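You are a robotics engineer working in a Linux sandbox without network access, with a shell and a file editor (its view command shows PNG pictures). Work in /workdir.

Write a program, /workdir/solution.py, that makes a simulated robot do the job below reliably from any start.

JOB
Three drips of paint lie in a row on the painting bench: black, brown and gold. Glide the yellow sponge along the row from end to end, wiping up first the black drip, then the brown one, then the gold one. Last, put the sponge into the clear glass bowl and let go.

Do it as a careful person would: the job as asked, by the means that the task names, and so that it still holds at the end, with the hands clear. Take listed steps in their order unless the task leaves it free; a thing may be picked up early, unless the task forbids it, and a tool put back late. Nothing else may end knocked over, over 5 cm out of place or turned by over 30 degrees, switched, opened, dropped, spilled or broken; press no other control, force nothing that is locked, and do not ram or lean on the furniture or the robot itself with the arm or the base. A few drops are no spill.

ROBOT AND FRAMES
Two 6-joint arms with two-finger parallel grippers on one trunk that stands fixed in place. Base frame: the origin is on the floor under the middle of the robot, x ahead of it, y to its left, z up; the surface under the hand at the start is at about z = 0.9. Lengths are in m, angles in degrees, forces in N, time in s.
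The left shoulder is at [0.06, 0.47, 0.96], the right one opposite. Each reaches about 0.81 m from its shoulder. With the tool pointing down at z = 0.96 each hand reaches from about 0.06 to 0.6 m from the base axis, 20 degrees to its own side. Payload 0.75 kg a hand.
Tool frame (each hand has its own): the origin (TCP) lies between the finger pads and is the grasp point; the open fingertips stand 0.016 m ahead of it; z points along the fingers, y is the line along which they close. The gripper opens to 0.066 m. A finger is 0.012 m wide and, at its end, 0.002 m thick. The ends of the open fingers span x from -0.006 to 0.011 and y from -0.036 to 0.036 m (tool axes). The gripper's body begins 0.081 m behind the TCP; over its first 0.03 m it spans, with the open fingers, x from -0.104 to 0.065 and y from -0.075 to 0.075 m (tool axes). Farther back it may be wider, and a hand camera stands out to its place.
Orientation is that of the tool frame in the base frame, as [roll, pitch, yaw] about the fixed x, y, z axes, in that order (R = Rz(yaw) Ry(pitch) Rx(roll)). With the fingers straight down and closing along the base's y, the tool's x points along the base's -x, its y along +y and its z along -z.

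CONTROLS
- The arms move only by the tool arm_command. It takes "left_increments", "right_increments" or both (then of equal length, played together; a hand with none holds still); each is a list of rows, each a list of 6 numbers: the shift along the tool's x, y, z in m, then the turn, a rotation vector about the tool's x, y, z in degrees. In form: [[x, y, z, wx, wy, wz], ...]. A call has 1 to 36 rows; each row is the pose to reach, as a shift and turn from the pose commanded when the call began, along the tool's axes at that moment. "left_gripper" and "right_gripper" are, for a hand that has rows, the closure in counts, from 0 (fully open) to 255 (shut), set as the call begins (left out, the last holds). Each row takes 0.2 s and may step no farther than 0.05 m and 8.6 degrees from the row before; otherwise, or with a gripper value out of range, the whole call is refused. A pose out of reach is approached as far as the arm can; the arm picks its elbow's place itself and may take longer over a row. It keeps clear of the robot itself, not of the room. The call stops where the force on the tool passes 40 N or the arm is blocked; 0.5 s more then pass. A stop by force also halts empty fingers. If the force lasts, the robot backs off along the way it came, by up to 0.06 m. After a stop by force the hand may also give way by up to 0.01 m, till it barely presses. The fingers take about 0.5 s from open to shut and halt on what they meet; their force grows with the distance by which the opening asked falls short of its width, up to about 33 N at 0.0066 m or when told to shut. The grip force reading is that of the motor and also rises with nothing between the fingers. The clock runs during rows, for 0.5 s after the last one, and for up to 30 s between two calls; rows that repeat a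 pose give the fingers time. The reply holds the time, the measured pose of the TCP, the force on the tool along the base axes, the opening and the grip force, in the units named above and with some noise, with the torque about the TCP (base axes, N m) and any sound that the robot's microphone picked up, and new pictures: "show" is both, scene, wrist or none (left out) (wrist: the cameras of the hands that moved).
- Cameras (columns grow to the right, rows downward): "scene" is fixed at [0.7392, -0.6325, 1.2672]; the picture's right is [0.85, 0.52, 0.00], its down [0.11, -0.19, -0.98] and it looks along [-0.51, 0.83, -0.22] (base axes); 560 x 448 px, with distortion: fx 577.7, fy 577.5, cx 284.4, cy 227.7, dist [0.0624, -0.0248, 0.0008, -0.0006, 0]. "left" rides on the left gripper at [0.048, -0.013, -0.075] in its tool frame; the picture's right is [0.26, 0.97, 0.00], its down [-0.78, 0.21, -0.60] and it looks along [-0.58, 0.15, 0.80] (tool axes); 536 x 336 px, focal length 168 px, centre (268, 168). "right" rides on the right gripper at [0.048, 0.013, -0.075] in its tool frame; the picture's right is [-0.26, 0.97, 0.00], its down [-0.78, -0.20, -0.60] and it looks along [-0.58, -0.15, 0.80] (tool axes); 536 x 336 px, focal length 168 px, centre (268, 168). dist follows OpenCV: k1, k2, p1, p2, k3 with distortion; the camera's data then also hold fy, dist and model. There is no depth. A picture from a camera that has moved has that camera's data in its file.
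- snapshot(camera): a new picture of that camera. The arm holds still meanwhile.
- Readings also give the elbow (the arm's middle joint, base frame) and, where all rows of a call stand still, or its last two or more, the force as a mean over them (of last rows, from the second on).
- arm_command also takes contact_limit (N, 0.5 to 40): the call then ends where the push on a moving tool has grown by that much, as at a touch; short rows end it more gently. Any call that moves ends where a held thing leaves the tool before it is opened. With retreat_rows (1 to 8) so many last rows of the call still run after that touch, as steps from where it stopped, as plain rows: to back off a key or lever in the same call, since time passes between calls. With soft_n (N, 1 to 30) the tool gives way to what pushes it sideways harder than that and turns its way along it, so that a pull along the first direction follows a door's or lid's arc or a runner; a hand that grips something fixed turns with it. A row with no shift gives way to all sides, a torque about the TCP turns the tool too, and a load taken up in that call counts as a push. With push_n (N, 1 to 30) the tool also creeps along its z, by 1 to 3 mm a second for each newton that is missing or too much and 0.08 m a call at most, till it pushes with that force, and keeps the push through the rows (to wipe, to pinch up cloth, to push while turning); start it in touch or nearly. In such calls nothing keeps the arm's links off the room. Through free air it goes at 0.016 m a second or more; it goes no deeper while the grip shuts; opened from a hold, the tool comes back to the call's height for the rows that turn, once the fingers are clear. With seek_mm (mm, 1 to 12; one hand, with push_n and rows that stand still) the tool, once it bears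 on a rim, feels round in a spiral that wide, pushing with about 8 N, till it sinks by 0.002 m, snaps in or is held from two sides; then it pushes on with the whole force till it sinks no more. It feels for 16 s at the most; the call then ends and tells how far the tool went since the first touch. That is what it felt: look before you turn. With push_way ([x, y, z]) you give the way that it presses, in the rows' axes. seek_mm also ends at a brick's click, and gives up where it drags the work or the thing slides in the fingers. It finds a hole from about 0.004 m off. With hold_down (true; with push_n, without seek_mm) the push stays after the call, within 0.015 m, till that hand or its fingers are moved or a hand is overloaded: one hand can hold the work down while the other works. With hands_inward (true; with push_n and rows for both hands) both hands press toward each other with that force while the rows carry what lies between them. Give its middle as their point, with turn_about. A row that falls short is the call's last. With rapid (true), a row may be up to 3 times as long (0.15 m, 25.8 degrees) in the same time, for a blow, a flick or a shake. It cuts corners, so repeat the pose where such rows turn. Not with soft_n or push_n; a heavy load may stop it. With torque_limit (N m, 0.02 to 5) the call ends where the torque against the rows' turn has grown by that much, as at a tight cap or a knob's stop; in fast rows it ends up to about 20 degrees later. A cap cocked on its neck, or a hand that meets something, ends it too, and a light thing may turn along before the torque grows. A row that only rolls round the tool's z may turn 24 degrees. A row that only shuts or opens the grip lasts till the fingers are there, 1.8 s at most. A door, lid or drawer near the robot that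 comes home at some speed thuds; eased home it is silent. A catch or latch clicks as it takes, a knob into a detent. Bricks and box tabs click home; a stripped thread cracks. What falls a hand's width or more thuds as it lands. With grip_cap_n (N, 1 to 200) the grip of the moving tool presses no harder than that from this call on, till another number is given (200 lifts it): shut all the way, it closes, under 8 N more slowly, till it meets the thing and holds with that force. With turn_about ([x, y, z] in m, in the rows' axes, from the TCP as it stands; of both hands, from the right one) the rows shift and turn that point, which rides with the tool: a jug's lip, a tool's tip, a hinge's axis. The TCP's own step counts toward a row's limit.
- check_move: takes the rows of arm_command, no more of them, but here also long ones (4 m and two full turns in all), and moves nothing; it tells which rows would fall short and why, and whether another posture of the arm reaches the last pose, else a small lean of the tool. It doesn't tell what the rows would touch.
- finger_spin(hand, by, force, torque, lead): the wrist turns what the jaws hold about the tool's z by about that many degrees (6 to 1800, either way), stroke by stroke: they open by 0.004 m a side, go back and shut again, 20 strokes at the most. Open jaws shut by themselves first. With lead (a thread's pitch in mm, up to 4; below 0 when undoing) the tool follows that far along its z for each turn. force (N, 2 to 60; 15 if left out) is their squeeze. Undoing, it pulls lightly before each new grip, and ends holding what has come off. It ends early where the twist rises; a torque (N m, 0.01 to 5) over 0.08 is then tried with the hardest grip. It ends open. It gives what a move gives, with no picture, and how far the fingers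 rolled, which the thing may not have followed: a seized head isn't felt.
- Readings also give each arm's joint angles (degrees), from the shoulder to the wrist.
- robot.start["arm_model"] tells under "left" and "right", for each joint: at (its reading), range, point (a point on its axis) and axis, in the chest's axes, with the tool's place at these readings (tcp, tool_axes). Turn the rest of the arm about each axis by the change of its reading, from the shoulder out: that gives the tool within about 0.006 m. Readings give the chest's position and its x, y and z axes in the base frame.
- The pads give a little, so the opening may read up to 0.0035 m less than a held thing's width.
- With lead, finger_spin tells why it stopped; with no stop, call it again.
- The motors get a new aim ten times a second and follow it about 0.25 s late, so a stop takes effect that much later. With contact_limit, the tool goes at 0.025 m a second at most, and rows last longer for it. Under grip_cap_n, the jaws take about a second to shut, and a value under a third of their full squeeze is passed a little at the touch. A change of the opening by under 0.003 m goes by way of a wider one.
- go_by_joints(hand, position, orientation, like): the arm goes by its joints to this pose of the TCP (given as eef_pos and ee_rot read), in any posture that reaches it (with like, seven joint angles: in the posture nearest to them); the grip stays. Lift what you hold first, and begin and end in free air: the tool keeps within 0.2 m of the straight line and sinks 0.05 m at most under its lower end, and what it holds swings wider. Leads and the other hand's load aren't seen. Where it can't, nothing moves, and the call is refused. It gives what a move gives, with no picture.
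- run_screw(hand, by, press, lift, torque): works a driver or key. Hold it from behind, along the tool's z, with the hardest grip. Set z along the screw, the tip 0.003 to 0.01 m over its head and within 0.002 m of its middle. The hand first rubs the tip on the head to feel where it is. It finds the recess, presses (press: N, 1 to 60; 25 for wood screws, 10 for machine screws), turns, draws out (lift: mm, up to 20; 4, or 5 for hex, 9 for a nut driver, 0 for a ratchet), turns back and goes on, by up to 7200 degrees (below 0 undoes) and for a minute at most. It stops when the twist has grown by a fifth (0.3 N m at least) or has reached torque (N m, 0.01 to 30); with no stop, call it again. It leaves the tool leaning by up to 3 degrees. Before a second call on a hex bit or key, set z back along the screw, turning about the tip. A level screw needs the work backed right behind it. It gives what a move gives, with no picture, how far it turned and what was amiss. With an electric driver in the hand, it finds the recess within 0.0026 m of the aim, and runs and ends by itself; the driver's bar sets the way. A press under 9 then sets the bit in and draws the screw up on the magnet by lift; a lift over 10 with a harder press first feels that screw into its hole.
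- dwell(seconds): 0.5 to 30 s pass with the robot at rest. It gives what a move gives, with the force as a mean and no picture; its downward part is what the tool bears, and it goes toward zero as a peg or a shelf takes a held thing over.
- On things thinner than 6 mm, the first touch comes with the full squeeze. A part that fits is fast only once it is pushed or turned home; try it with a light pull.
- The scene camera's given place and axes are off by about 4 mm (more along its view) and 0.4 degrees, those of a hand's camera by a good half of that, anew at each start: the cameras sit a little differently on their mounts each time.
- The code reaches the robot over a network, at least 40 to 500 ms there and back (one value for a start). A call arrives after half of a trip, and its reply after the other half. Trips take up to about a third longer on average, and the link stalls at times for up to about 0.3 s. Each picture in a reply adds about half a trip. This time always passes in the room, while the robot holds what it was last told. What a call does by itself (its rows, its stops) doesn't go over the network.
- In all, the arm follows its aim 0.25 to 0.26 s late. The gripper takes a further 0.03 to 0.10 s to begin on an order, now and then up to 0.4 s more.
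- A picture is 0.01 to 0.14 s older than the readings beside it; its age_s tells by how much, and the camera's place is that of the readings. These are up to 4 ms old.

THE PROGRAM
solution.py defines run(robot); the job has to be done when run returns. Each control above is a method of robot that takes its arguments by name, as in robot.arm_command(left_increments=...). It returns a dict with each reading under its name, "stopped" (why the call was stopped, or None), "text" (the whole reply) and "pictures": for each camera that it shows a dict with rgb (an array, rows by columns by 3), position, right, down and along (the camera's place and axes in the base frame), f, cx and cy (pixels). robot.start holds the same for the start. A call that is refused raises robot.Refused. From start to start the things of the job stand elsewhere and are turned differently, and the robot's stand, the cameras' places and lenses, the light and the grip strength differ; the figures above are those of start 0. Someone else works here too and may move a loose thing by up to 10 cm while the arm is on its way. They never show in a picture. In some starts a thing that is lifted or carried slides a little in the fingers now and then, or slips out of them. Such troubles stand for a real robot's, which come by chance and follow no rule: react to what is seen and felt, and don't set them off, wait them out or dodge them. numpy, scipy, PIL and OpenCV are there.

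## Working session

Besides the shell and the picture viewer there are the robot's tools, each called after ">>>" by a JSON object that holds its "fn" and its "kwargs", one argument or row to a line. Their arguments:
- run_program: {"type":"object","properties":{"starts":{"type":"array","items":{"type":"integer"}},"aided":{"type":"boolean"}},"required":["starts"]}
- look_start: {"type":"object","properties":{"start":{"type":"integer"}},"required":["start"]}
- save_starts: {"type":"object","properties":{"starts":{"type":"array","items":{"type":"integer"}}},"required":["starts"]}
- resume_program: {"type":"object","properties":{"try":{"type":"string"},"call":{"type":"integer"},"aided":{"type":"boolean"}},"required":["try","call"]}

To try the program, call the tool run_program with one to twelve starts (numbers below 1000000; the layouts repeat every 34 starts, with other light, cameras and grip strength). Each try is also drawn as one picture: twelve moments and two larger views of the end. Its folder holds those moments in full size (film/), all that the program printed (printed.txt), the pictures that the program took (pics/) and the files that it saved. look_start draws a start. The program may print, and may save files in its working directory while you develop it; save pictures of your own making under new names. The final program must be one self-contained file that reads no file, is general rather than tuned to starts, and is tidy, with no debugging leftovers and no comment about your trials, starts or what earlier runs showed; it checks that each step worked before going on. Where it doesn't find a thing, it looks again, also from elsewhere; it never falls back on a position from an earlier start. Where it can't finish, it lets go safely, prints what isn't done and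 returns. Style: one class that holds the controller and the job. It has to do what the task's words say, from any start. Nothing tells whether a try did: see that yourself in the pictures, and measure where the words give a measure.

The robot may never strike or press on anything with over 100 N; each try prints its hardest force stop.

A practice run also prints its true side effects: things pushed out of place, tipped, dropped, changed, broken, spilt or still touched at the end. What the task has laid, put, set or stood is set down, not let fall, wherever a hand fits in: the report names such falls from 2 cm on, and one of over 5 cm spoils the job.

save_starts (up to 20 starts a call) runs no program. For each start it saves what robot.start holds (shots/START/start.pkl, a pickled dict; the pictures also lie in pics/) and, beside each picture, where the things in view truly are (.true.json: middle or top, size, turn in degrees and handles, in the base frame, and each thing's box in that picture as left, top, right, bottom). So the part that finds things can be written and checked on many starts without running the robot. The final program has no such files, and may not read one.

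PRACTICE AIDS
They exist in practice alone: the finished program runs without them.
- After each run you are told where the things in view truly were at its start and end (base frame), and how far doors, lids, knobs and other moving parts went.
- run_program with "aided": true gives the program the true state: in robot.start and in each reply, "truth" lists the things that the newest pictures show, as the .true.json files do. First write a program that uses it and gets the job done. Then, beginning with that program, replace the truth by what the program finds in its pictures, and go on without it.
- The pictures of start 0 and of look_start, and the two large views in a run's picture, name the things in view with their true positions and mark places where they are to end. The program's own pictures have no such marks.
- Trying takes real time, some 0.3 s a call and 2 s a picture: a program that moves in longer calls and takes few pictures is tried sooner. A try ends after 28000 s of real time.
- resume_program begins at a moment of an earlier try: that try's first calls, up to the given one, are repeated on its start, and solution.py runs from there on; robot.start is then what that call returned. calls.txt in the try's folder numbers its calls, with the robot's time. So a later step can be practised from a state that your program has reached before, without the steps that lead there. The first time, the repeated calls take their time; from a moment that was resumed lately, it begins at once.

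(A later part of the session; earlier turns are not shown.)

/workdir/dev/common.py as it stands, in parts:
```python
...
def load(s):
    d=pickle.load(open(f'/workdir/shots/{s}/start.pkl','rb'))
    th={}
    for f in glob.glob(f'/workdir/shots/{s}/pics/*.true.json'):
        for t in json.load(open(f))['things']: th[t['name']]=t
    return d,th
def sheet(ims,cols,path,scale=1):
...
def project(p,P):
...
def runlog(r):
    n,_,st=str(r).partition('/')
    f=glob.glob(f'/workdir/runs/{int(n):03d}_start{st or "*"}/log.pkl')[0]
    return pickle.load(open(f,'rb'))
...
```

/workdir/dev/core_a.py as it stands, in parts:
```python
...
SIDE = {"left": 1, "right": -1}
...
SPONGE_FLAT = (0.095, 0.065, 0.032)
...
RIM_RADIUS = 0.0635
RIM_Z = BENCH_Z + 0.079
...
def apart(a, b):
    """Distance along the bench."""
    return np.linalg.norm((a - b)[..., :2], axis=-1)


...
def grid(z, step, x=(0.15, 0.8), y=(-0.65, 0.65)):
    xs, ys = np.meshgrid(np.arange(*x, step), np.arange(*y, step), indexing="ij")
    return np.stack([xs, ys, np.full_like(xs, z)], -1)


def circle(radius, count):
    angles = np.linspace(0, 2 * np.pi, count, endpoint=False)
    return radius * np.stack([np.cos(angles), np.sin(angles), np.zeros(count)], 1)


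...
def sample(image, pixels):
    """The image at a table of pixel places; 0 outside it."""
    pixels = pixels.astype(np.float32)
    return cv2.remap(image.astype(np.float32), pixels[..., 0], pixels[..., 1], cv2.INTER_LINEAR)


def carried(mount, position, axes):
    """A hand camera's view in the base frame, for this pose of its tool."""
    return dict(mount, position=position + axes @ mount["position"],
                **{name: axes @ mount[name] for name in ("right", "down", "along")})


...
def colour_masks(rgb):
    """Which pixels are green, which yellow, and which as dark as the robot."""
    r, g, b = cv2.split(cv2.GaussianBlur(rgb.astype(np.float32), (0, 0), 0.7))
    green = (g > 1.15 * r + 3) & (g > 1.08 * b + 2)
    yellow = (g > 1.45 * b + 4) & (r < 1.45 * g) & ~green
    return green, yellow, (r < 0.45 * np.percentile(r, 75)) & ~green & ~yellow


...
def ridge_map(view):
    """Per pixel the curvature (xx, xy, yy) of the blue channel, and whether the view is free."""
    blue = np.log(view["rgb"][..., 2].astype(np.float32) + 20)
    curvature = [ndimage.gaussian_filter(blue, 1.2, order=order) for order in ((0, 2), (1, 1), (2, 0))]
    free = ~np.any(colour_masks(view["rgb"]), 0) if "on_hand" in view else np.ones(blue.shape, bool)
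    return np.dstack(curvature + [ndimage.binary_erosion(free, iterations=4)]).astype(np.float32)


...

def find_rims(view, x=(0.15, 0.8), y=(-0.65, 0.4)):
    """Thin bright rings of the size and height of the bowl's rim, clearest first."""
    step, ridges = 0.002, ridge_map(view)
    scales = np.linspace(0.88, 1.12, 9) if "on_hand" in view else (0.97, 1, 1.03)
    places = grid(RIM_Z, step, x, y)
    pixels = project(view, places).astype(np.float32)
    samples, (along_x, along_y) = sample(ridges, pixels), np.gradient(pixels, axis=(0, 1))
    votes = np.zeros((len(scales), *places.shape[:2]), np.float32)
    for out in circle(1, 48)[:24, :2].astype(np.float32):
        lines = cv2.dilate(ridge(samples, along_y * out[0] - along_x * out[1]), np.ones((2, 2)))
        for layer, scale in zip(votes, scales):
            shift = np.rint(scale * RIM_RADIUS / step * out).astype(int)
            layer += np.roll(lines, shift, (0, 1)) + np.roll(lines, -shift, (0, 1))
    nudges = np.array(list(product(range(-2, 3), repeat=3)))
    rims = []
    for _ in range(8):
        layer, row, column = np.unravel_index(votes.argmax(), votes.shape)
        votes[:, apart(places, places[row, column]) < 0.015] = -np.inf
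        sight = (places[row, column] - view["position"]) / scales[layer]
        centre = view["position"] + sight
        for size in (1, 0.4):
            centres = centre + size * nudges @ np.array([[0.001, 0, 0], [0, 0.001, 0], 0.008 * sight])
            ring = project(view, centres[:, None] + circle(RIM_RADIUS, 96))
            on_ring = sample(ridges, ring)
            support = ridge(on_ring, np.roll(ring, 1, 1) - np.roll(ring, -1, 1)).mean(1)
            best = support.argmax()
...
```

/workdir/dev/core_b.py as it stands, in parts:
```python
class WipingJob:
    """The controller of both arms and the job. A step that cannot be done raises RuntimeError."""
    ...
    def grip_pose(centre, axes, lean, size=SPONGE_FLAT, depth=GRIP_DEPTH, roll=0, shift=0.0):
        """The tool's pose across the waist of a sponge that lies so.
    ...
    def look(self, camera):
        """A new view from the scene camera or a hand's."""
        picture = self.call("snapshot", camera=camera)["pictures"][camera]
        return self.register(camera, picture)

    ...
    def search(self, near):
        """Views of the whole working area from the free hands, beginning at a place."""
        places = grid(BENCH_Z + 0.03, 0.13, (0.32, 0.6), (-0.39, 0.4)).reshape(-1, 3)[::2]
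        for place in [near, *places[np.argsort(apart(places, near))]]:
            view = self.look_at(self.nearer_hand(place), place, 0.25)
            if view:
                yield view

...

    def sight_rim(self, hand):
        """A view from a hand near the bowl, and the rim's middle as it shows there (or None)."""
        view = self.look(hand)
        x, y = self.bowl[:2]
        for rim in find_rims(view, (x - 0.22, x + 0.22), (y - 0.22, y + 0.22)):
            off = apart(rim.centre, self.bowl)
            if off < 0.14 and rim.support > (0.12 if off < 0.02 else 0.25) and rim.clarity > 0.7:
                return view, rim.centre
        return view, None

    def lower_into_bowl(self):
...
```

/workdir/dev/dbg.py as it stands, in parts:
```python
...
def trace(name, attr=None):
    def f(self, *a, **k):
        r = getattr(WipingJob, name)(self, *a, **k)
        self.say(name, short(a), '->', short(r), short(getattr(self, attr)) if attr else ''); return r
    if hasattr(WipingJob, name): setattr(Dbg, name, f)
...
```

```bash
cd /workdir/dev; ./tr 19 9 0 999 | head -130; cat t10.py; ls /workdir/runs/019_start9 /workdir/runs/019_start9/film
```

```text
0 locate_row () -> None [[0.453 0.038 0.9 ] [0.454 -0.054 0.9 ] [0.453 -0.145 0.9 ]]
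0 survey () -> None [0.335 -0.288 0.979]
0 wiping_grips () -> ((right,40),(right,45),(right,50),(left,50)..) 
1 . l 3 [0.2805,0.4698,1.1397] [180.0,-0.1,-179.6] F [9.5,1.8,9.3] 0.0659 0.1 [0.285,0.113,0.916]
1 TRUE BOWL [0.331,-0.284,0.94]
2 . r 16 [0.272,0.0598,1.0138] [153.2,36.3,-135.1] F [1.5,3.9,7.2] 0.0659 0.0 [0.285,0.113,0.916]
3 SS 0.009 
4 . r 2 [0.3003,0.0881,0.9868] [148.6,32.0,-140.8] F [-11.3,-17.0,-3.4] 0.0659 0.1 [0.285,0.113,0.916]
5 . r 1 [0.303,0.0907,0.9767] [148.7,32.4,-141.5] F [3.7,3.2,6.6] 0.0659 0.0 [0.285,0.113,0.916]
6 SS 0.003 
7 . r 1 [0.3015,0.0912,0.9626] [150.3,32.7,-139.7] F [2.5,4.0,6.9] 0.0659 0.0 [0.285,0.113,0.916]
8 . r 1 [0.2975,0.0922,0.9507] [151.3,33.3,-139.1] F [2.9,3.9,5.5] 0.0659 0.0 [0.285,0.113,0.916]
9 . r 1 [0.2913,0.0947,0.9464] [154.4,33.8,-137.8] F [-7.8,-18.7,-0.2] 0.0659 0.1 [0.282,0.116,0.916]
10 . r 1 [0.2873,0.0993,0.9471] [160.3,35.6,-134.1] F [-8.8,-19.7,-1.4] 0.0659 0.1 [0.279,0.119,0.918]
11 . r 2 [0.2806,0.0998,0.9415] [168.0,35.9,-128.9] F [-7.3,-20.8,-2.2] 0.0659 0.1 [0.274,0.121,0.917]
12 . r 2 [0.2786,0.1035,0.9363] [175.6,36.7,-123.9] F [-7.1,-21.2,-1.4] 0.0659 0.1 [0.272,0.124,0.916]
13 SS 0.011 
14 . r 1 [0.2804,0.1056,0.9258] [176.1,37.2,-125.2] F [2.3,4.4,7.3] 0.0659 0.0 [0.272,0.124,0.916]
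15 . r 1 [0.2784,0.1052,0.9208] [175.8,37.0,-126.0] F [1.7,4.0,7.0] 0.0659 0.1 [0.27,0.125,0.916]
16 . r 4 [0.2788,0.1057,0.9197] [176.1,37.4,-125.8] F [-0.2,0.4,-0.4] 0.0446 5.8 [0.27,0.125,0.916]
16 !! ['stopped in row 2 (right hand): the held thing left the tool; the commanded pose is now the measured one'] stopped in row 2 (right hand): the h
17 . r 4 [0.2785,0.1056,0.9198] [176.1,37.3,-125.6] F [-2.7,-5.6,-1.6] 0.0377 8.4 [0.27,0.125,0.916]
17 pick (right,40,61.530,1) -> True 
18 watch_scene () -> view [0.335 -0.288 0.979]
19 . r 13 [0.4523,0.1039,0.9253] [175.0,36.9,-103.7] F [5.9,6.6,0.1] 0.0458 5.2 [0.448,0.121,0.917]
19 miss [1. 2. -19.]
20 . r 1 [0.4518,0.1034,0.9266] [175.0,37.0,-103.6] F [13.1,15.2,1.5] 0.0465 5.7 [0.447,0.119,0.916]
20 !! ['stopped in row 1 (right hand): the held thing left the tool; the commanded pose is now the measured one'] stopped in row 1 (right hand): the h
20 miss [0. 2. -8.]
21 . r 1 [0.4535,0.1036,0.9546] [176.6,38.8,-102.8] F [-10.2,-12.1,-0.1] 0.046 5.5 [0.45,0.12,0.943]
21 !! ['stopped in row 1 (right hand): the held thing left the tool; the commanded pose is now the measured one'] stopped in row 1 (right hand): the h
21 miss [2. 2. 30.]
22 . r 6 P [0.4536,0.1038,0.9249] [176.0,38.1,-103.3] F [21.4,23.1,5.3] 0.0452 6.4 [0.449,0.12,0.916]
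23 . r 6 P [0.4543,0.1048,0.9225] [176.4,39.1,-103.2] F [20.0,23.6,10.1] 0.0454 6.6 [0.449,0.12,0.916]
23 touch_down ([0.453 0.108 0.9 ],79.790) -> True 
24 . r 3 P [0.4466,0.069,0.9243] [176.1,38.0,-94.9] F [19.5,25.8,6.5] 0.0449 6.3 [0.441,0.086,0.916]
25 . r 20 P [0.4583,-0.1826,0.9281] [178.8,38.3,-42.9] F [13.7,14.6,10.7] 0.0455 7.1 [0.447,-0.172,0.916]
26 . r 1 P [0.4583,-0.1957,0.9286] [178.8,38.3,-40.3] F [-5.5,5.8,8.1] 0.0455 7.2 [0.447,-0.185,0.916]
27 . r 1 P [0.4584,-0.2037,0.929] [176.4,37.4,-42.6] F [19.3,16.3,13.6] 0.0456 7.7 [0.447,-0.194,0.916]
27 glide () -> True 
27 plan_handover (((right,0),(right,10),(right,20))) -> ([0.325 -0.075 0.9 ],-220.412) 
28 . r 14 [0.338,-0.0898,0.9302] [173.6,35.8,-45.7] F [5.3,3.4,13.4] 0.0451 7.1 [0.327,-0.081,0.916]
28 miss [8. -10. -15.]
29 . r 1 [0.3346,-0.0838,0.9289] [175.3,36.8,-44.3] F [19.0,9.6,5.4] 0.0451 6.3 [0.324,-0.076,0.916]
29 miss [5. -4. -6.]
30 . r 1 [0.3322,-0.0809,0.9272] [176.3,37.3,-43.6] F [17.6,6.6,9.3] 0.0452 6.5 [0.323,-0.074,0.915]
31 . r 6 P [0.3318,-0.0804,0.9271] [176.6,37.3,-43.3] F [11.2,2.9,8.8] 0.0452 6.9 [0.322,-0.073,0.915]
31 touch_down ([0.325 -0.075 0.9 ],-220.412) -> True 
32 . r 1 [0.3289,-0.079,0.9293] [176.1,37.5,-43.0] F [-4.1,-7.8,-1.8] 0.0451 6.5 [0.319,-0.071,0.916]
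33 . r 1 [0.3295,-0.0795,0.9304] [175.8,37.2,-43.5] F [-1.5,-2.3,-4.4] 0.0449 6.4 [0.319,-0.071,0.916]
34 . r 4 [0.3295,-0.0794,0.9308] [175.8,37.2,-43.5] F [3.4,1.2,-5.1] 0.0661 0.0 [0.319,-0.071,0.916]
35 . r 5 [0.3288,-0.0794,0.952] [174.5,37.4,-44.4] F [-0.5,-1.8,-9.5] 0.0661 0.1 [0.319,-0.071,0.916]
35 miss [-1. 0. -8.]
36 . r 4 [0.3293,-0.0789,0.9557] [174.9,37.3,-44.2] F [1.4,0.0,-7.8] 0.0405 2.0 [0.318,-0.072,0.917]
37 . r 3 [0.3303,-0.0762,0.9427] [178.0,37.5,-42.1] F [4.8,1.7,15.5] 0.0413 4.3 [0.319,-0.071,0.915]
37 miss [1. 3. 15.]
38 . r 4 [0.3291,-0.0781,0.9353] [176.8,37.4,-42.8] F [2.8,1.4,9.6] 0.066 0.0 [0.317,-0.074,0.92]
39 . r 7 [0.3295,-0.0805,0.9485] [174.6,37.1,-40.2] F [-1.7,-2.3,-9.4] 0.066 0.1 [0.309,-0.085,0.933]
39 miss [0. -1. -12.]
40 . r 4 [0.3301,-0.0803,0.9503] [174.6,36.9,-40.3] F [3.6,2.0,-7.7] 0.0398 0.1 [0.316,-0.073,0.934]
41 . r 4 [0.3296,-0.0806,0.9511] [174.6,36.9,-40.1] F [8.8,6.6,-4.6] 0.066 0.0 [0.312,-0.08,0.932]
41 let_go (right,(0.095,0.065,0.032)) -> None 
42 . r 20 [0.2966,-0.3216,1.1086] [177.7,15.7,-125.1] F [11.4,7.0,7.4] 0.066 0.0 [0.312,-0.08,0.932]
43 . r 11 [0.2778,-0.4736,1.1371] [177.6,-0.1,-179.5] F [-7.8,1.6,-11.3] 0.066 0.1 [0.312,-0.08,0.932]
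44 watch_scene () -> view [0.335 -0.288 0.979]
44 row_is_clean () -> True 
45 . r 20 [0.312,-0.1782,1.0724] [-163.7,-0.6,-74.7] F [-8.9,-12.7,-6.0] 0.066 0.1 [0.312,-0.08,0.932]
46 . r 8 [0.3223,-0.0835,1.0147] [-158.2,-0.7,-41.3] F [1.7,1.7,7.1] 0.066 0.0 [0.312,-0.08,0.932]
47 SS 0.029 
48 . r 2 [0.2994,-0.098,1.0209] [-159.5,0.2,-33.8] F [8.8,15.5,3.2] 0.066 0.0 [0.312,-0.08,0.932]
49 . r 1 [0.2979,-0.099,1.0101] [-158.4,0.5,-33.7] F [8.5,15.7,4.0] 0.066 0.0 [0.312,-0.08,0.932]
50 SS 0.001 
51 . r 1 [0.2983,-0.0998,0.9982] [-158.5,0.7,-33.8] F [0.2,3.0,7.4] 0.066 0.0 [0.312,-0.08,0.932]
52 . r 1 [0.3,-0.0978,0.9802] [-160.1,0.3,-33.3] F [-0.1,3.0,6.9] 0.066 0.0 [0.312,-0.08,0.932]
53 . r 1 [0.3036,-0.0935,0.9754] [-163.1,0.4,-33.9] F [-10.3,-13.6,-5.4] 0.066 0.1 [0.312,-0.08,0.932]
54 . r 1 [0.3079,-0.0868,0.976] [-168.0,0.4,-33.6] F [-10.4,-14.3,-5.0] 0.066 0.0 [0.312,-0.08,0.932]
55 . r 2 [0.3103,-0.0823,0.9722] [-174.3,0.4,-33.6] F [-10.2,-15.6,-5.2] 0.066 0.1 [0.312,-0.08,0.932]
56 . r 1 [0.3127,-0.0794,0.966] [-179.8,0.5,-33.7] F [-11.3,-17.1,-5.2] 0.066 0.1 [0.312,-0.08,0.932]
57 SS 0.004 
58 . r 1 [0.3089,-0.0848,0.9596] [-179.0,2.5,-32.5] F [11.8,18.8,3.4] 0.066 0.0 [0.312,-0.08,0.932]
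59 . r 1 [0.308,-0.0864,0.9604] [-178.2,2.6,-33.1] F [11.8,17.8,3.0] 0.066 0.1 [0.312,-0.08,0.932]
60 . r 4 [0.308,-0.0867,0.9608] [-178.1,2.6,-33.3] F [-5.4,-7.3,-0.9] 0.0232 2.7 [0.312,-0.08,0.932]
60 !! ['stopped in row 3 (right hand): the held thing left the tool; the commanded pose is now the measured one'] stopped in row 3 (right hand): the h
61 . r 4 [0.308,-0.0866,0.9609] [-178.1,2.6,-33.3] F [0.2,-1.8,0.3] 0.0239 3.6 [0.312,-0.08,0.932]
61 pick (right,0,139.083,-1) -> True 
62 watch_scene () -> view [0.335 -0.288 0.979]
63 . r 20 [0.2992,-0.2052,1.0795] [-178.6,2.2,-129.4] F [10.0,14.1,5.3] 0.0239 3.7 [0.299,-0.204,1.051]
64 . r 4 [0.2988,-0.2267,1.0841] [-178.4,2.1,-146.4] F [10.6,13.2,6.3] 0.0239 3.8 [0.298,-0.225,1.056]
65 sight_rim (right) -> (view,[0.318 -0.292 0.972]) 
66 . r 3 [0.3198,-0.2895,1.0712] [-178.4,2.9,-147.1] F [12.2,9.9,7.3] 0.0239 3.9 [0.32,-0.29,1.043]
67 . r 1 [0.3209,-0.2899,1.0539] [-178.0,3.3,-146.7] F [3.2,0.8,7.5] 0.0239 4.2 [0.322,-0.29,1.025]
68 sight_rim (right) -> (view,[0.322 -0.285 0.979]) 
69 . r 1 [0.3253,-0.2833,1.0512] [-178.3,2.1,-147.2] F [-10.0,-9.2,-9.0] 0.0239 3.6 [0.326,-0.284,1.023]
70 sight_rim (right) -> (view,[0.322 -0.286 0.979]) 
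71 . r 1 [0.325,-0.2811,1.0442] [-177.8,2.3,-146.6] F [11.6,7.5,6.6] 0.0239 3.8 [0.326,-0.281,1.016]
72 . r 1 [0.3235,-0.2821,1.0295] [-178.0,2.8,-146.7] F [12.0,10.0,5.0] 0.0239 3.3 [0.324,-0.282,1.001]
73 sight_rim (right) -> (view,[0.323 -0.286 0.978]) 
74 . r 1 [0.326,-0.2829,1.013] [-178.4,2.8,-146.8] F [1.8,1.7,7.0] 0.0239 3.6 [0.326,-0.282,0.984]
75 . r 1 [0.3264,-0.2841,0.9951] [-178.1,2.6,-146.7] F [2.9,0.8,7.4] 0.0239 3.5 [0.327,-0.284,0.967]
76 . r 1 [0.3254,-0.2835,0.9787] [-178.1,2.5,-147.2] F [2.8,-0.1,7.9] 0.0239 3.3 [0.326,-0.283,0.95]
76 lower_into_bowl () -> True 
77 . r 1 [0.3245,-0.2842,0.9797] [-178.1,2.0,-147.3] F [-6.2,-5.2,-7.8] 0.0239 3.9 [0.325,-0.284,0.951]
78 . r 1 [0.3254,-0.2831,0.9857] [-178.0,2.6,-147.1] F [0.1,-0.9,-10.6] 0.0239 3.6 [0.326,-0.283,0.958]
79 . r 4 [0.3256,-0.2828,0.9872] [-177.9,2.8,-147.0] F [1.3,-0.2,-8.7] 0.0661 0.2 [0.331,-0.284,0.941]
80 . r 5 [0.3251,-0.2818,1.0148] [-178.3,2.4,-146.9] F [0.0,0.7,-10.0] 0.0661 0.1 [0.331,-0.284,0.941]
81 . r 4 [0.3252,-0.282,1.0167] [-178.2,2.7,-146.8] F [4.4,2.3,-4.1] 0.0197 0.1 [0.331,-0.284,0.941]
82 . r 4 [0.3252,-0.2824,1.0172] [-178.1,2.6,-146.8] F [1.9,-0.4,-7.1] 0.0657 0.1 [0.331,-0.284,0.941]
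82 let_go (right,(0.095,0.032,0.065)) -> None 
83 sight_rim (right) -> (view,[0.324 -0.286 0.977]) 
83 sponge_in_bowl (right) -> True 
84 . r 10 [0.2792,-0.4714,1.1376] [178.6,-0.2,-180.0] F [0.0,2.0,-9.8] 0.0657 0.0 [0.331,-0.284,0.941]
from common import load
exec(open('core_a.py').read()+open('core_b.py').read())
import time
np.set_printoptions(precision=2,suppress=True,linewidth=150)
for s in range(34):
    for k in (0,34):
        d,th=load(s+k); j=WipingJob(Record(start=d)); j.row=find_row(find_drips(j.first_view))
        if j.row is not None: break
    else: continue
    j.bowl=np.r_[th['glass test bowl']['centre'][:2],RIM_Z]; sp=find_sponge(j.first_view); t=time.time()
    g=j.wiping_grips(); t1=time.time()-t; yaw=bearing(sp.axes[:,0]); dr=j.plan_grip(g,sp.centre,yaw); out=[s,j.row[1,:2],g[0]]
    def put(hand,lean,place,heading):
        p,R=j.grip_pose(np.r_[place[:2],.916],turn('z',heading),lean); j.readings=dict(d); j.readings[hand+'_eef_pos']=p; j.readings[hand+'_ee_rot']=Rotation.from_matrix(R).as_euler('xyz',degrees=True); j.hold=Record(hand=hand,lean=lean)
    if not dr:
        a=j.plan_grip([(h,l) for l in LEANS for h in SIDE],sp.centre,yaw); put(a[0],a[1],sp.centre,a[2]); pl,hd=j.plan_handover(g); dr=j.plan_grip(g,pl,hd); out+=['RELAY',a[1],pl[:2],int(hd)]
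    for m in STROKE_MARGINS:
        st=j.plan_stroke(dr[0],dr[1],*m)
        if st: break
    put(dr[0],dr[1],*st[-1]); t=time.time(); pl,hd=j.plan_handover(j.bowl_grips()); b=j.plan_grip(j.bowl_grips(),pl,hd)
    print(*out,dr[:2],int(dr[2]),m,int(st[0][1]),int(st[-1][1]),'|',pl[:2],int(hd),b[1],int(wrap(b[2])),'%.1f %.1f'%(t1,time.time()-t))
/workdir/runs/019_start9:
calls.txt
film
film.png
log.pkl
pics
printed.txt
solution.py
trace.txt

/workdir/runs/019_start9/film:
00_0s.png
01_11s.png
02_19s.png
03_30s.png
04_41s.png
05_53s.png
06_66s.png
07_71s.png
08_84s.png
09_93s.png
10_103s.png
11_113s.png
```

```bash
cd /workdir/dev; cat > t23.py <<'E'
import sys
from common import *
for s in sys.argv[2:]:
    L=runlog(f'{sys.argv[1]}/{s}')
    for i,(n,o) in enumerate(L):
        if o.get('stopped') and 'left the tool' in o['stopped']:
            out=[]
            for j in (i-1,i,i+1,i+2,i+3):
                if j>=len(L): continue
                q=L[j][1]; a=q.get('args',{})
                h='left' if 'left_increments' in a else 'right' if 'right_increments' in a else None
                if h: out.append(f"{j}:{'%.4f'%(0.066*(1-a[h+'_gripper']/255)) if h+'_gripper' in a else '-'} w{q[h+'_width']} f{q[h+'_grip_force']}{' STOP' if q['stopped'] else ''}")
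            print(s,' | '.join(out))
E
python3 t23.py 19 1 2 6 9 20 22 26 29 | cut -c1-190; python3 -c "
from common import *
d,th=load(0); print(d['arm_model']['right']['range'])
for s in range(34):
    d,th=load(s)
    g=lambda n:[np.round(t['centre'][:2],2).tolist() for k,t in th.items() if n in k and 'centre' in t]
    print(s,g('sponge'),g('glass test'),end='; ')
print(); print({k:(t.get('centre'),t.get('size')) for k,t in th.items()})
"
```

```text
1 18:- w0.066 f0.1 | 19:0.0404 w0.0448 f5.8 STOP | 20:0.0448 w0.0445 f6.3 | 22:- w0.0462 f5.4 STOP
1 22:- w0.0462 f5.4 STOP | 23:- w0.0447 f5.6 | 24:- w0.0447 f6.2 | 25:- w0.0447 f5.2
1 31:- w0.0461 f6.0 | 32:- w0.0464 f6.0 STOP | 33:- w0.0465 f5.7 STOP | 34:- w0.0452 f5.6 | 35:- w0.0452 f6.0
1 32:- w0.0464 f6.0 STOP | 33:- w0.0465 f5.7 STOP | 34:- w0.0452 f5.6 | 35:- w0.0452 f6.0 | 36:- w0.0452 f6.0
1 64:- w0.066 f0.0 | 65:0.0404 w0.0426 f5.6 STOP | 66:0.0427 w0.0471 f4.0 | 68:- w0.0393 f6.2
2 15:- w0.0659 f0.0 | 16:0.0404 w0.0542 f2.7 STOP | 17:0.0541 w0.0542 f4.0 | 19:- w0.0542 f3.4
2 28:- w0.0542 f4.7 | 29:- w0.0561 f3.1 STOP | 30:- w0.0576 f2.4 STOP | 31:- w0.0544 f2.9 | 32:- w0.0544 f3.5
2 29:- w0.0561 f3.1 STOP | 30:- w0.0576 f2.4 STOP | 31:- w0.0544 f2.9 | 32:- w0.0544 f3.5 | 33:- w0.0544 f3.2
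2 56:- w0.0662 f0.0 | 57:0.0404 w0.055 f1.8 STOP | 58:0.0549 w0.0558 f2.7 | 60:- w0.0542 f3.7
2 97:- w0.0661 f0.1 | 98:0.0404 w0.0437 f6.3 STOP | 99:0.0437 w0.0449 f6.3 | 100:- w0.0447 f5.9 | 101:- w0.0447 f5.5
2 127:- w0.066 f0.1 | 128:0.0404 w0.045 f5.4 STOP | 129:0.0450 w0.0455 f4.8 | 131:- w0.0458 f4.4
2 164:- w0.0659 f0.3 | 165:0.0404 w0.0475 f1.4 STOP | 166:0.0476 w0.0484 f5.0 | 168:- w0.0485 f4.2
2 201:- w0.0661 f0.1 | 202:0.0404 w0.0429 f6.1 STOP | 203:0.0430 w0.0575 f1.8 | 205:- w0.044 f6.2
6 15:- w0.0659 f0.1 | 16:0.0404 w0.0441 f6.9 STOP | 17:0.0440 w0.0483 f4.5 | 18:- w0.0453 f4.4 | 19:- w0.0453 f5.3
6 44:- w0.0661 f0.2 | 45:0.0404 w0.0425 f7.3 STOP | 46:0.0424 w0.0436 f7.4 | 48:- w0.0432 f6.4
6 83:- w0.0659 f0.1 | 84:0.0404 w0.0417 f5.8 STOP | 85:0.0417 w0.0424 f5.7 | 87:- w0.0421 f5.7
6 119:- w0.0661 f0.0 | 120:0.0404 w0.0443 f5.0 STOP | 121:0.0443 w0.0445 f5.0 | 123:- w0.0445 f5.1
6 155:- w0.0655 f0.4 | 156:0.0404 w0.0446 f5.3 STOP | 157:0.0445 w0.0457 f4.4 | 159:- w0.0449 f5.1
6 191:- w0.0657 f0.0 | 192:0.0404 w0.0449 f5.2 STOP | 193:0.0448 w0.045 f5.0 | 195:- w0.045 f4.6
6 227:- w0.066 f0.0 | 228:0.0404 w0.0419 f5.9 STOP | 229:0.0419 w0.0433 f5.4 | 231:- w0.0433 f5.5
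9 15:- w0.0659 f0.1 | 16:0.0404 w0.0446 f5.8 STOP | 17:0.0445 w0.0377 f8.4 | 19:- w0.0458 f5.2
9 19:- w0.0458 f5.2 | 20:- w0.0465 f5.7 STOP | 21:- w0.046 f5.5 STOP | 22:- w0.0452 f6.4 | 23:- w0.0454 f6.6
9 20:- w0.0465 f5.7 STOP | 21:- w0.046 f5.5 STOP | 22:- w0.0452 f6.4 | 23:- w0.0454 f6.6 | 24:- w0.0449 f6.3
9 59:- w0.066 f0.1 | 60:0.0199 w0.0232 f2.7 STOP | 61:0.0233 w0.0239 f3.6 | 63:- w0.0239 f3.7
29 136:- w0.0654 f0.0 | 137:0.0404 w0.0445 f5.3 STOP | 138:0.0445 w0.0447 f5.8 | 140:- w0.0447 f5.2
29 172:- w0.0657 f0.1 | 173:0.0404 w0.0425 f5.6 STOP | 174:0.0424 w0.0464 f4.7 | 176:- w0.0466 f4.2
[[-175.0, 175.0], [-104.0, 70.0], [0.0, 0.0], [2.0, 178.0], [-175.0, 175.0], [-105.0, 126.0], [-175.0, 175.0]]
0 [[0.46, 0.22]] [[0.31, -0.18]]; 1 [[0.34, 0.24]] [[0.43, -0.32]]; 2 [[0.49, 0.38]] [[0.43, -0.19]]; 3 [[0.35, 0.3]] [[0.37, -0.18]]; 4 [[0.4, 0.25]] [[0.46, -0.31]]; 5 [[0.59, 0.32]] [[0.47, -0.23]]; 6 [[0.35, 0.19]] [[0.4, -0.38]]; 7 [[0.53, 0.28]] [[0.48, -0.34]]; 8 [[0.37, 0.37]] [[0.37, -0.23]]; 9 [[0.28, 0.11]] [[0.33, -0.28]]; 10 [[0.38, 0.1]] [[0.49, -0.3]]; 11 [[0.36, 0.35]] [[0.36, -0.16]]; 12 [[0.48, 0.31]] [[0.32, -0.3]]; 13 [[0.37, 0.34]] [[0.31, -0.24]]; 14 [[0.32, 0.2]] [[0.39, -0.22]]; 15 [[0.37, 0.21]] [[0.44, -0.38]]; 16 [[0.48, 0.28]] [[0.43, -0.28]]; 17 [[0.45, 0.35]] [[0.41, -0.28]]; 18 [[0.34, 0.22]] [[0.36, -0.35]]; 19 [[0.37, 0.27]] [[0.48, -0.35]]; 20 [[0.33, 0.26]] [[0.36, -0.34]]; 21 [[0.29, 0.2]] [[0.39, -0.27]]; 22 [[0.33, 0.2]] [[0.35, -0.12]]; 23 [[0.47, 0.35]] [[0.5, -0.31]]; 24 [[0.38, 0.26]] [[0.42, -0.34]]; 25 [[0.48, 0.3]] [[0.3, -0.18]]; 26 [[0.54, 0.26]] [[0.45, -0.4]]; 27 [[0.39, 0.4]] [[0.39, -0.23]]; 28 [[0.38, 0.26]] [[0.42, -0.29]]; 29 [[0.33, 0.17]] [[0.3, -0.22]]; 30 [[0.47, 0.34]] [[0.35, -0.21]]; 31 [[0.35, 0.32]] [[0.33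, -0.17]]; 32 [[0.39, 0.27]] [[0.38, -0.32]]; 33 [[0.41, 0.27]] [[0.42, -0.3]]; 
{'sponge': ([0.41, 0.269, 0.916], None), 'glass test bowl': ([0.424, -0.3, 0.94], [0.132, 0.129, 0.08]), 'kitchen scale tare button': ([0.564, -0.225, 0.919], None), 'blue mould plunger': ([0.59, 0.105, 0.932], [0.068, 0.068, 0.065])}
```

```bash
cd /workdir/dev; cp core_a.py core_a.v2; cp core_b.py core_b.v2; cat > ed.py <<'E'
import re
def sub(path, old, new):
    s=open(path).read(); assert s.count(old)==1,(s.count(old),old); open(path,'w').write(s.replace(old,new))
def func(path, name, new):
    """replace a whole def (method or function)"""
    s=open(path).read()
    m=re.search(r'^( *)def %s\(.*?(?=^\1(?:def |@|# ---)|^(?:def |class |# ---)|\Z)'%name, s, re.S|re.M); assert m,name
    tail=m.group(0)[len(m.group(0).rstrip('\n')):]
    open(path,'w').write(s[:m.start()]+(new.strip('\n')+tail if new.strip() else '')+s[m.end():])
E
python3 - <<'E'
from ed import *
A,B='core_a.py','core_b.py'
sub(A,'''def find_rims(view, x=(0.15, 0.8), y=(-0.65, 0.4)):
    """Thin bright rings of the size and height of the bowl's rim, clearest first."""
    step, ridges = 0.002, ridge_map(view)
    scales = np.linspace(0.88, 1.12, 9) if "on_hand" in view else (0.97, 1, 1.03)
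    places = grid(RIM_Z, step, x, y)
''','''def find_rims(view, x=(0.2, 0.72), y=(-0.58, 0.32)):
    """Thin bright rings of the size and height of the bowl's rim with their middle in this area, clearest first."""
    step, border, ridges = 0.002, 38, ridge_map(view)
    scales = np.linspace(0.88, 1.12, 9) if "on_hand" in view else (0.97, 1, 1.03)
    places = grid(RIM_Z, step, *(np.array([x, y]) + [-border * step, border * step]))
''')
sub(A,'''    nudges = np.array(list(product(range(-2, 3), repeat=3)))
''','''    votes, places = votes[:, border:-border, border:-border], places[border:-border, border:-border]
    nudges = np.array(list(product(range(-2, 3), repeat=3)))
''')
sub(A,"votes[:, apart(places, places[row, column]) < 0.015] = -np.inf","votes[:, apart(places, places[row, column]) < min(0.015, np.ptp(x) / 8)] = -np.inf")
func(B,'sight_rim','''
    def sight_rim(self, hand):
        """A view from a hand near the bowl, and the rim's middle as it shows there (or None)."""
        view = self.look(hand)
        for reach, support in ((0.018, 0.12), (0.14, 0.25)):
            for rim in find_rims(view, *(self.bowl[:2, None] + [-reach, reach])):
                if rim.support > support and rim.clarity > 0.7:
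                    return view, rim.centre
        return view, None
''')
E
cat t11.py; cat > t24.py <<'E'
import sys,re,time
from common import runlog
exec(open('core_a.py').read())
np.set_printoptions(precision=3,suppress=True,linewidth=200)
def view_of(r,i):
    o=runlog(r)[i][1]; (c,p),=o['pictures'].items()
    return dict(carried(o['mounts'][c],*o['pose'][c]),rgb=p['rgb']) if c in SIDE else p
if __name__=='__main__':
  for s in sys.argv[2:]:
    r=f'{sys.argv[1]}/{s}'; bowl=None
    for l in open(f'/workdir/runs/{int(sys.argv[1]):03d}_start{s}/trace.txt'):
        m=re.search(r'(watch_scene|locate_bowl|sight_rim).*\[([-\d. ]+)\]',l)
        if 'sight_rim' in l:
            i=int(l[1:].split()[0]); v=view_of(r,i); t=time.time()
            R=find_rims(v,*(bowl[:2,None]+[-.018,.018])); ok=[q for q in R if q.support>.12 and q.clarity>.7]; q=(ok or R)[0]
            print(s,i,'OLD' if m else '---','NEW' if ok else '---',((q.centre-bowl)*1000).round(),'%.2f %.2f'%(q.support,q.clarity),end=' | ')
        if m: bowl=np.array(m.group(2).split(),float)
    print()
E
python3 t24.py 19 1 2 6 9 20 22 29
```

```text
import sys
from common import *
import core_a
from core_a import *
np.set_printoptions(precision=3,suppress=True)
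def view_of(r,i):
    o=runlog(r)[i][1]; (c,p),=o['pictures'].items()
    return p if c=='scene' else dict(carried(o['mounts'][c],*o['pose'][c]),rgb=p['rgb'])
if __name__=='__main__':
    v=view_of(sys.argv[1],int(sys.argv[2])); g,y,d=colour_masks(v['rgb'])
    m=np.zeros_like(v['rgb']); m[g]=(0,255,0); m[y]=(255,255,0); m[d]=(0,0,255)
    sheet([v['rgb'],m],2,'/workdir/out/b.png',1.4); print(find_sponge(v))
1 70 OLD NEW [  9. -10.  12.] 0.40 0.99 | 1 73 OLD NEW [-7. -7. -9.] 0.40 0.99 | 1 75 OLD NEW [-1.  1.  1.] 0.46 0.93 | 1 78 OLD NEW [-1.  2. -0.] 0.41 0.98 | 1 88 OLD NEW [ 3. -1.  2.] 0.46 0.75 | 
2 62 OLD NEW [-5. 10. -3.] 0.39 0.99 | 2 65 --- NEW [-1.  1.  7.] 0.28 0.99 | 2 132 --- NEW [-5. 11. -2.] 0.42 0.99 | 2 134 --- NEW [-7. 11.  3.] 0.30 0.99 | 2 169 --- NEW [-7. 11. -2.] 0.41 1.00 | 2 171 --- NEW [-8. 15.  1.] 0.28 0.97 | 2 206 OLD NEW [-7. 12. -2.] 0.42 1.00 | 2 209 OLD NEW [-0.  1.  5.] 0.43 0.97 | 2 212 OLD NEW [-2. -0. -1.] 0.41 1.00 | 2 222 OLD NEW [ 1. -0.  1.] 0.56 1.00 | 
6 88 OLD NEW [ 4.  2. -6.] 0.36 0.98 | 6 91 --- NEW [-2.  4.  9.] 0.31 0.98 | 6 124 OLD NEW [ 1.  3. -1.] 0.37 0.99 | 6 127 --- NEW [-1.  9. 15.] 0.27 0.98 | 6 160 OLD NEW [1. 5. 0.] 0.41 1.00 | 6 163 --- NEW [-0. -1.  3.] 0.32 0.99 | 6 196 OLD NEW [2. 7. 1.] 0.38 0.99 | 6 199 --- NEW [-1.  1.  6.] 0.30 0.98 | 6 232 OLD NEW [ 2.  2. -3.] 0.38 1.00 | 6 235 OLD NEW [-2.  2.  6.] 0.32 0.98 | 6 238 OLD NEW [-1. -1. -2.] 0.35 0.99 | 6 248 OLD NEW [-0. -0.  0.] 0.56 1.00 | 
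9 65 OLD NEW [-16.  -5.  -7.] 0.60 0.99 | 9 68 OLD NEW [4. 7. 7.] 0.51 1.00 | 9 70 OLD NEW [-0. -1. -0.] 0.48 1.00 | 9 73 OLD NEW [ 1. -0. -1.] 0.48 0.96 | 9 83 OLD NEW [ 1. -0. -1.] 0.61 0.90 | 
20 85 OLD NEW [1. 1. 3.] 0.45 1.00 | 20 88 OLD NEW [-1.  4.  2.] 0.50 1.00 | 20 90 OLD NEW [ 1. -0.  1.] 0.53 0.99 | 20 93 OLD NEW [-0.  0.  0.] 0.46 1.00 | 20 103 OLD NEW [-0. -1. -1.] 0.62 0.99 | 
22 58 OLD NEW [-5. -2.  2.] 0.62 0.99 | 22 61 OLD NEW [0. 1. 3.] 0.41 0.99 | 22 63 OLD NEW [ 0.  0. -1.] 0.49 0.99 | 22 66 OLD NEW [1. 0. 2.] 0.45 0.94 | 22 76 OLD NEW [-2. -2. -2.] 0.60 0.91 | 
29 71 OLD NEW [  4. -10.  -1.] 0.46 1.00 | 29 74 --- NEW [-4.  3.  3.] 0.32 1.00 | 29 106 OLD NEW [ 2. -7.  3.] 0.47 1.00 | 29 109 --- NEW [-2.  1. -0.] 0.34 0.99 | 29 141 OLD NEW [ 2. -8. -1.] 0.46 1.00 | 29 144 --- NEW [-2.  1.  1.] 0.31 0.98 | 29 177 OLD NEW [  3. -10.  -2.] 0.46 0.99 | 29 180 --- NEW [-3.  4.  4.] 0.32 0.97 | 29 212 OLD NEW [ 4. -9. -1.] 0.48 0.99 | 29 215 --- NEW [-4.  3.  3.] 0.31 0.97 | 
```

```bash
cd /workdir/dev; cat > t25.py <<'E'
from t24 import *
from common import sheet
ims=[]
for r,i,b in (('19/6',127,None),('19/1',70,None),('19/29',74,None),('19/6',238,None)):
    s=r.split('/')[1]
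    for l in open(f'/workdir/runs/019_start{s}/trace.txt'):
        if int(l[1:].split()[0])>=i: break
        m=re.search(r'(watch_scene|locate_bowl|sight_rim).*\[([-\d. ]+)\]',l)
        if m: bowl=np.array(m.group(2).split(),float)
    v=view_of(r,i); R=find_rims(v,*(bowl[:2,None]+[-.018,.018]))
    print([(((q.centre-bowl)*1000).round().tolist(),round(float(q.support),2),round(float(q.clarity),2)) for q in R[:5]])
    im=cv2.resize(v['rgb'],None,fx=1.5,fy=1.5,interpolation=cv2.INTER_CUBIC)
    for p in project(v,R[0].centre+circle(RIM_RADIUS,48)): cv2.circle(im,tuple(np.rint((p+.5)*1.5-.5).astype(int).tolist()),1,(255,0,0),-1)
    ims.append(im)
sheet(ims,2,'/workdir/out/a.png')
E
python3 t25.py
```

```text
[([-1.0, 9.0, 15.0], 0.27, 0.98), ([-2.0, 13.0, 8.0], 0.19, 0.85), ([-1.0, 20.0, -2.0], 0.19, 0.89), ([0.0, 14.0, 9.0], 0.18, 0.8), ([-1.0, 5.0, 9.0], 0.15, 0.54)]
[([9.0, -10.0, 12.0], 0.4, 0.99), ([10.0, -21.0, -3.0], 0.14, 0.33), ([11.0, -32.0, -20.0], 0.12, 0.26), ([7.0, -11.0, 6.0], 0.09, 0.21), ([-18.0, -19.0, -0.0], 0.02, 0.03)]
[([-4.0, 3.0, 3.0], 0.32, 1.0), ([-3.0, 3.0, 4.0], 0.31, 0.98), ([-8.0, 13.0, -16.0], 0.2, 0.81), ([0.0, -1.0, 14.0], 0.18, 0.5), ([-19.0, -18.0, -5.0], 0.12, 0.41)]
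[([-1.0, -1.0, -2.0], 0.35, 0.99), ([-0.0, -1.0, -1.0], 0.35, 0.99), ([1.0, -8.0, -12.0], 0.24, 0.6), ([1.0, -4.0, -8.0], 0.22, 0.57), ([-1.0, 6.0, 6.0], 0.19, 0.53)]
```

View /workdir/out/a.png

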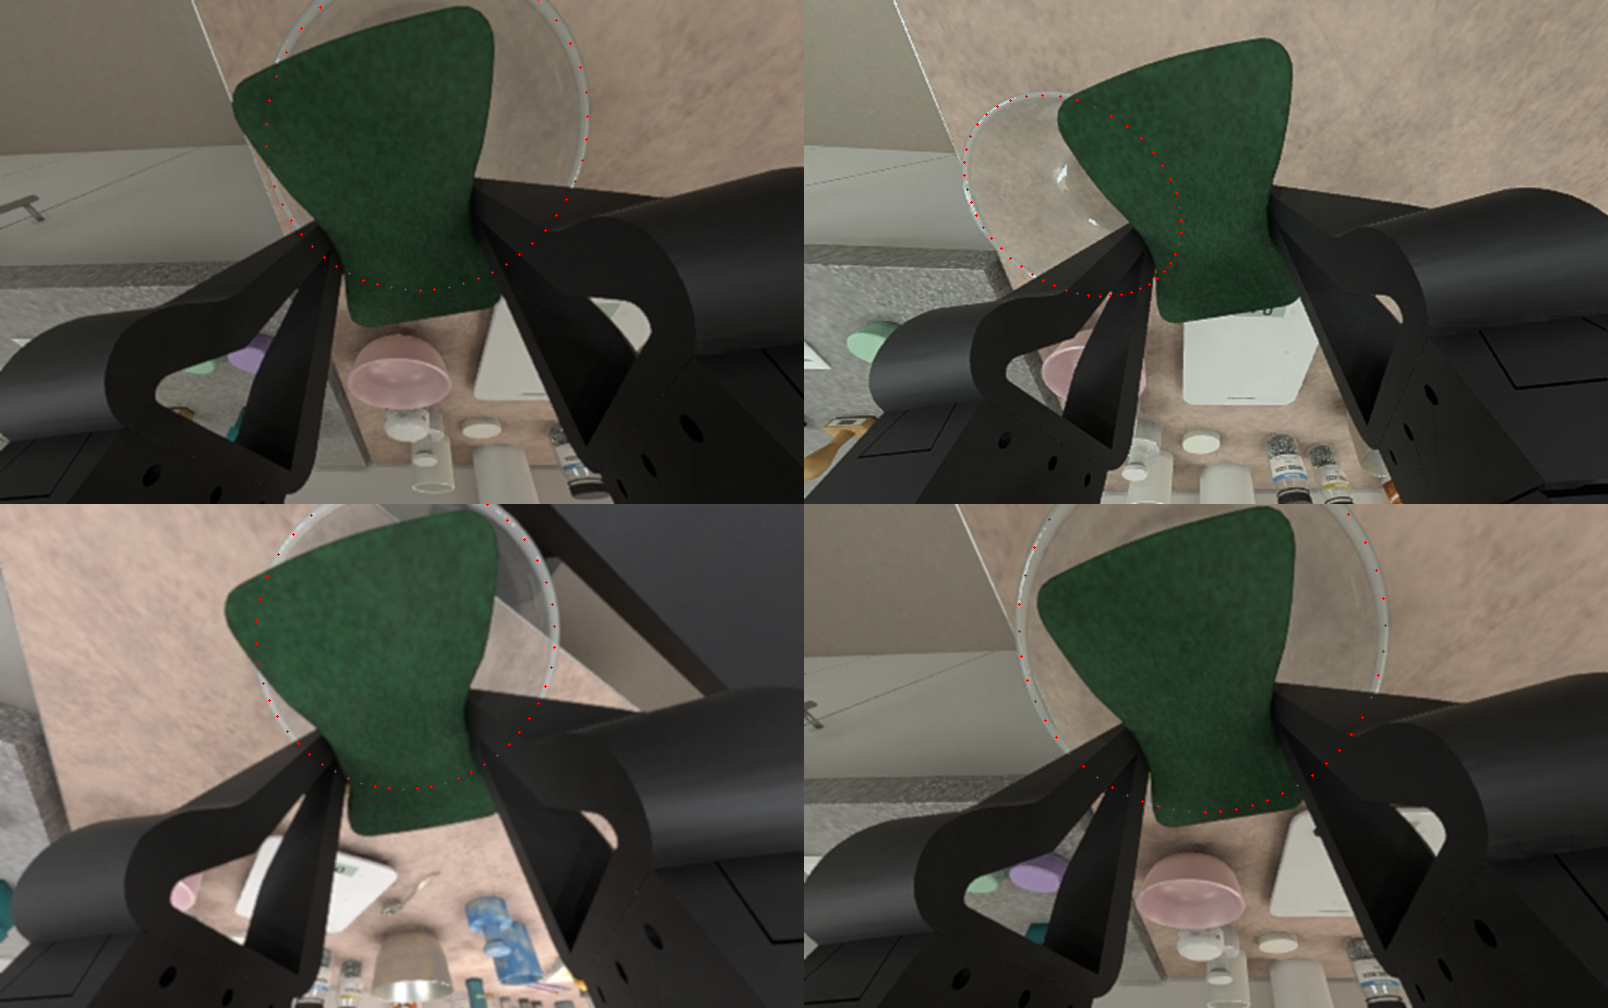

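```bash
cd /workdir/dev; cat > t26.py <<'E'
from t24 import *
def sponge_ends(view, centre, axes, size):
    green, yellow, dark = colour_masks(view["rgb"])
    xs=np.arange(-0.085,0.0851,0.001)
    pts=centre+np.stack(np.broadcast_arrays(xs[:,None],np.linspace(-0.3,0.3,5)*size[1],size[2]/2),-1)@axes.T
    px=project(view,pts)
    on=sample(green|yellow,px).mean(1); seen=sample(~dark,px).mean(1)
    k=np.flatnonzero(on>0.5*np.maximum(seen,0.3))
    return xs[k[0]],xs[k[-1]],seen[max(k[0]-3,0)],seen[min(k[-1]+3,len(xs)-1)]
exec(open('core_b.py').read())
for s in sys.argv[2:]:
    r=f'{sys.argv[1]}/{s}'; last=None
    for l in open(f'/workdir/runs/{int(sys.argv[1]):03d}_start{s}/trace.txt'):
        m=re.search(r'pick \((\w+),(\d+)',l)
        if m: hand,lean=m.group(1),int(m.group(2)); last=None
        if 'sight_rim' in l and last is None:
            i=int(l[1:].split()[0]); v=view_of(r,i); last=i
            p,R=runlog(r)[i][1]['pose'][hand]
            gp,gR=WipingJob.grip_pose(np.zeros(3),np.eye(3),lean)
            ax=R@gR.T; c=p-ax@gp
            print(s,i,lean,np.array(sponge_ends(v,c,ax,SPONGE_FLAT)))
E
python3 t26.py 19 1 2 6 20 22 29
cat > t27.py <<'E'
from t24 import *
src=open('core_a.py').read()
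cases=[]
for s in '1 2 6 9 20 22 29'.split():
    r=f'19/{s}'
    for l in open(f'/workdir/runs/019_start{s}/trace.txt'):
        m=re.search(r'(watch_scene|locate_bowl|sight_rim).*\[([-\d. ]+)\]',l)
        if 'sight_rim' in l: cases.append((view_of(r,int(l[1:].split()[0])),bowl))
        if m: bowl=np.array(m.group(2).split(),float)
for bias in (0,0.3,0.5,0.7):
    exec(src.replace("np.ones((2, 2)))\n","np.ones((2, 2))) - %s * samples[..., 3]\n"%bias))
    print(bias,''.join('+' if any(q.support>.25 and q.clarity>.7 and apart(q.centre,b)<.025 for q in R) else 'X' if any(q.support>.25 and q.clarity>.7 for q in R) else '.' for v,b in cases for R in [find_rims(v,*(b[:2,None]+[-.14,.14]))]))
E
python3 t27.py
```

```text
1 70 0 [-0.046  0.044  1.     1.   ]
2 62 0 [-0.047  0.054  1.     1.   ]
2 132 0 [-0.046  0.043  1.     1.   ]
2 169 0 [-0.047  0.046  1.     1.   ]
2 206 0 [-0.047  0.046  1.     1.   ]
6 88 0 [-0.046  0.042  0.8    1.   ]
6 124 0 [-0.046  0.045  0.8    1.   ]
6 160 0 [-0.046  0.045  0.8    1.   ]
6 196 0 [-0.046  0.042  0.8    1.   ]
6 232 0 [-0.047  0.042  0.8    1.   ]
20 85 0 [-0.048  0.044  1.     0.712]
22 58 20 [-0.057  0.037  1.     1.   ]
29 71 0 [-0.048  0.046  0.8    1.   ]
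29 106 0 [-0.047  0.041  0.8    1.   ]
29 141 0 [-0.047  0.044  0.8    1.   ]
29 177 0 [-0.047  0.045  0.8    1.   ]
29 212 0 [-0.048  0.039  0.8    1.   ]
0 ++++.+.+.+X+++++++++++.++++++++++++++++++++++++.+.+.
0.3 ++++++.+++X+++++++++++.+++++++++++++++++++++++++++++
0.5 ++++++++++++++++++++++.++++++++++++++++.++++++++++++
0.7 ++++++++++++++++++.+.++++++++++++++++++.+++++++.++++
```

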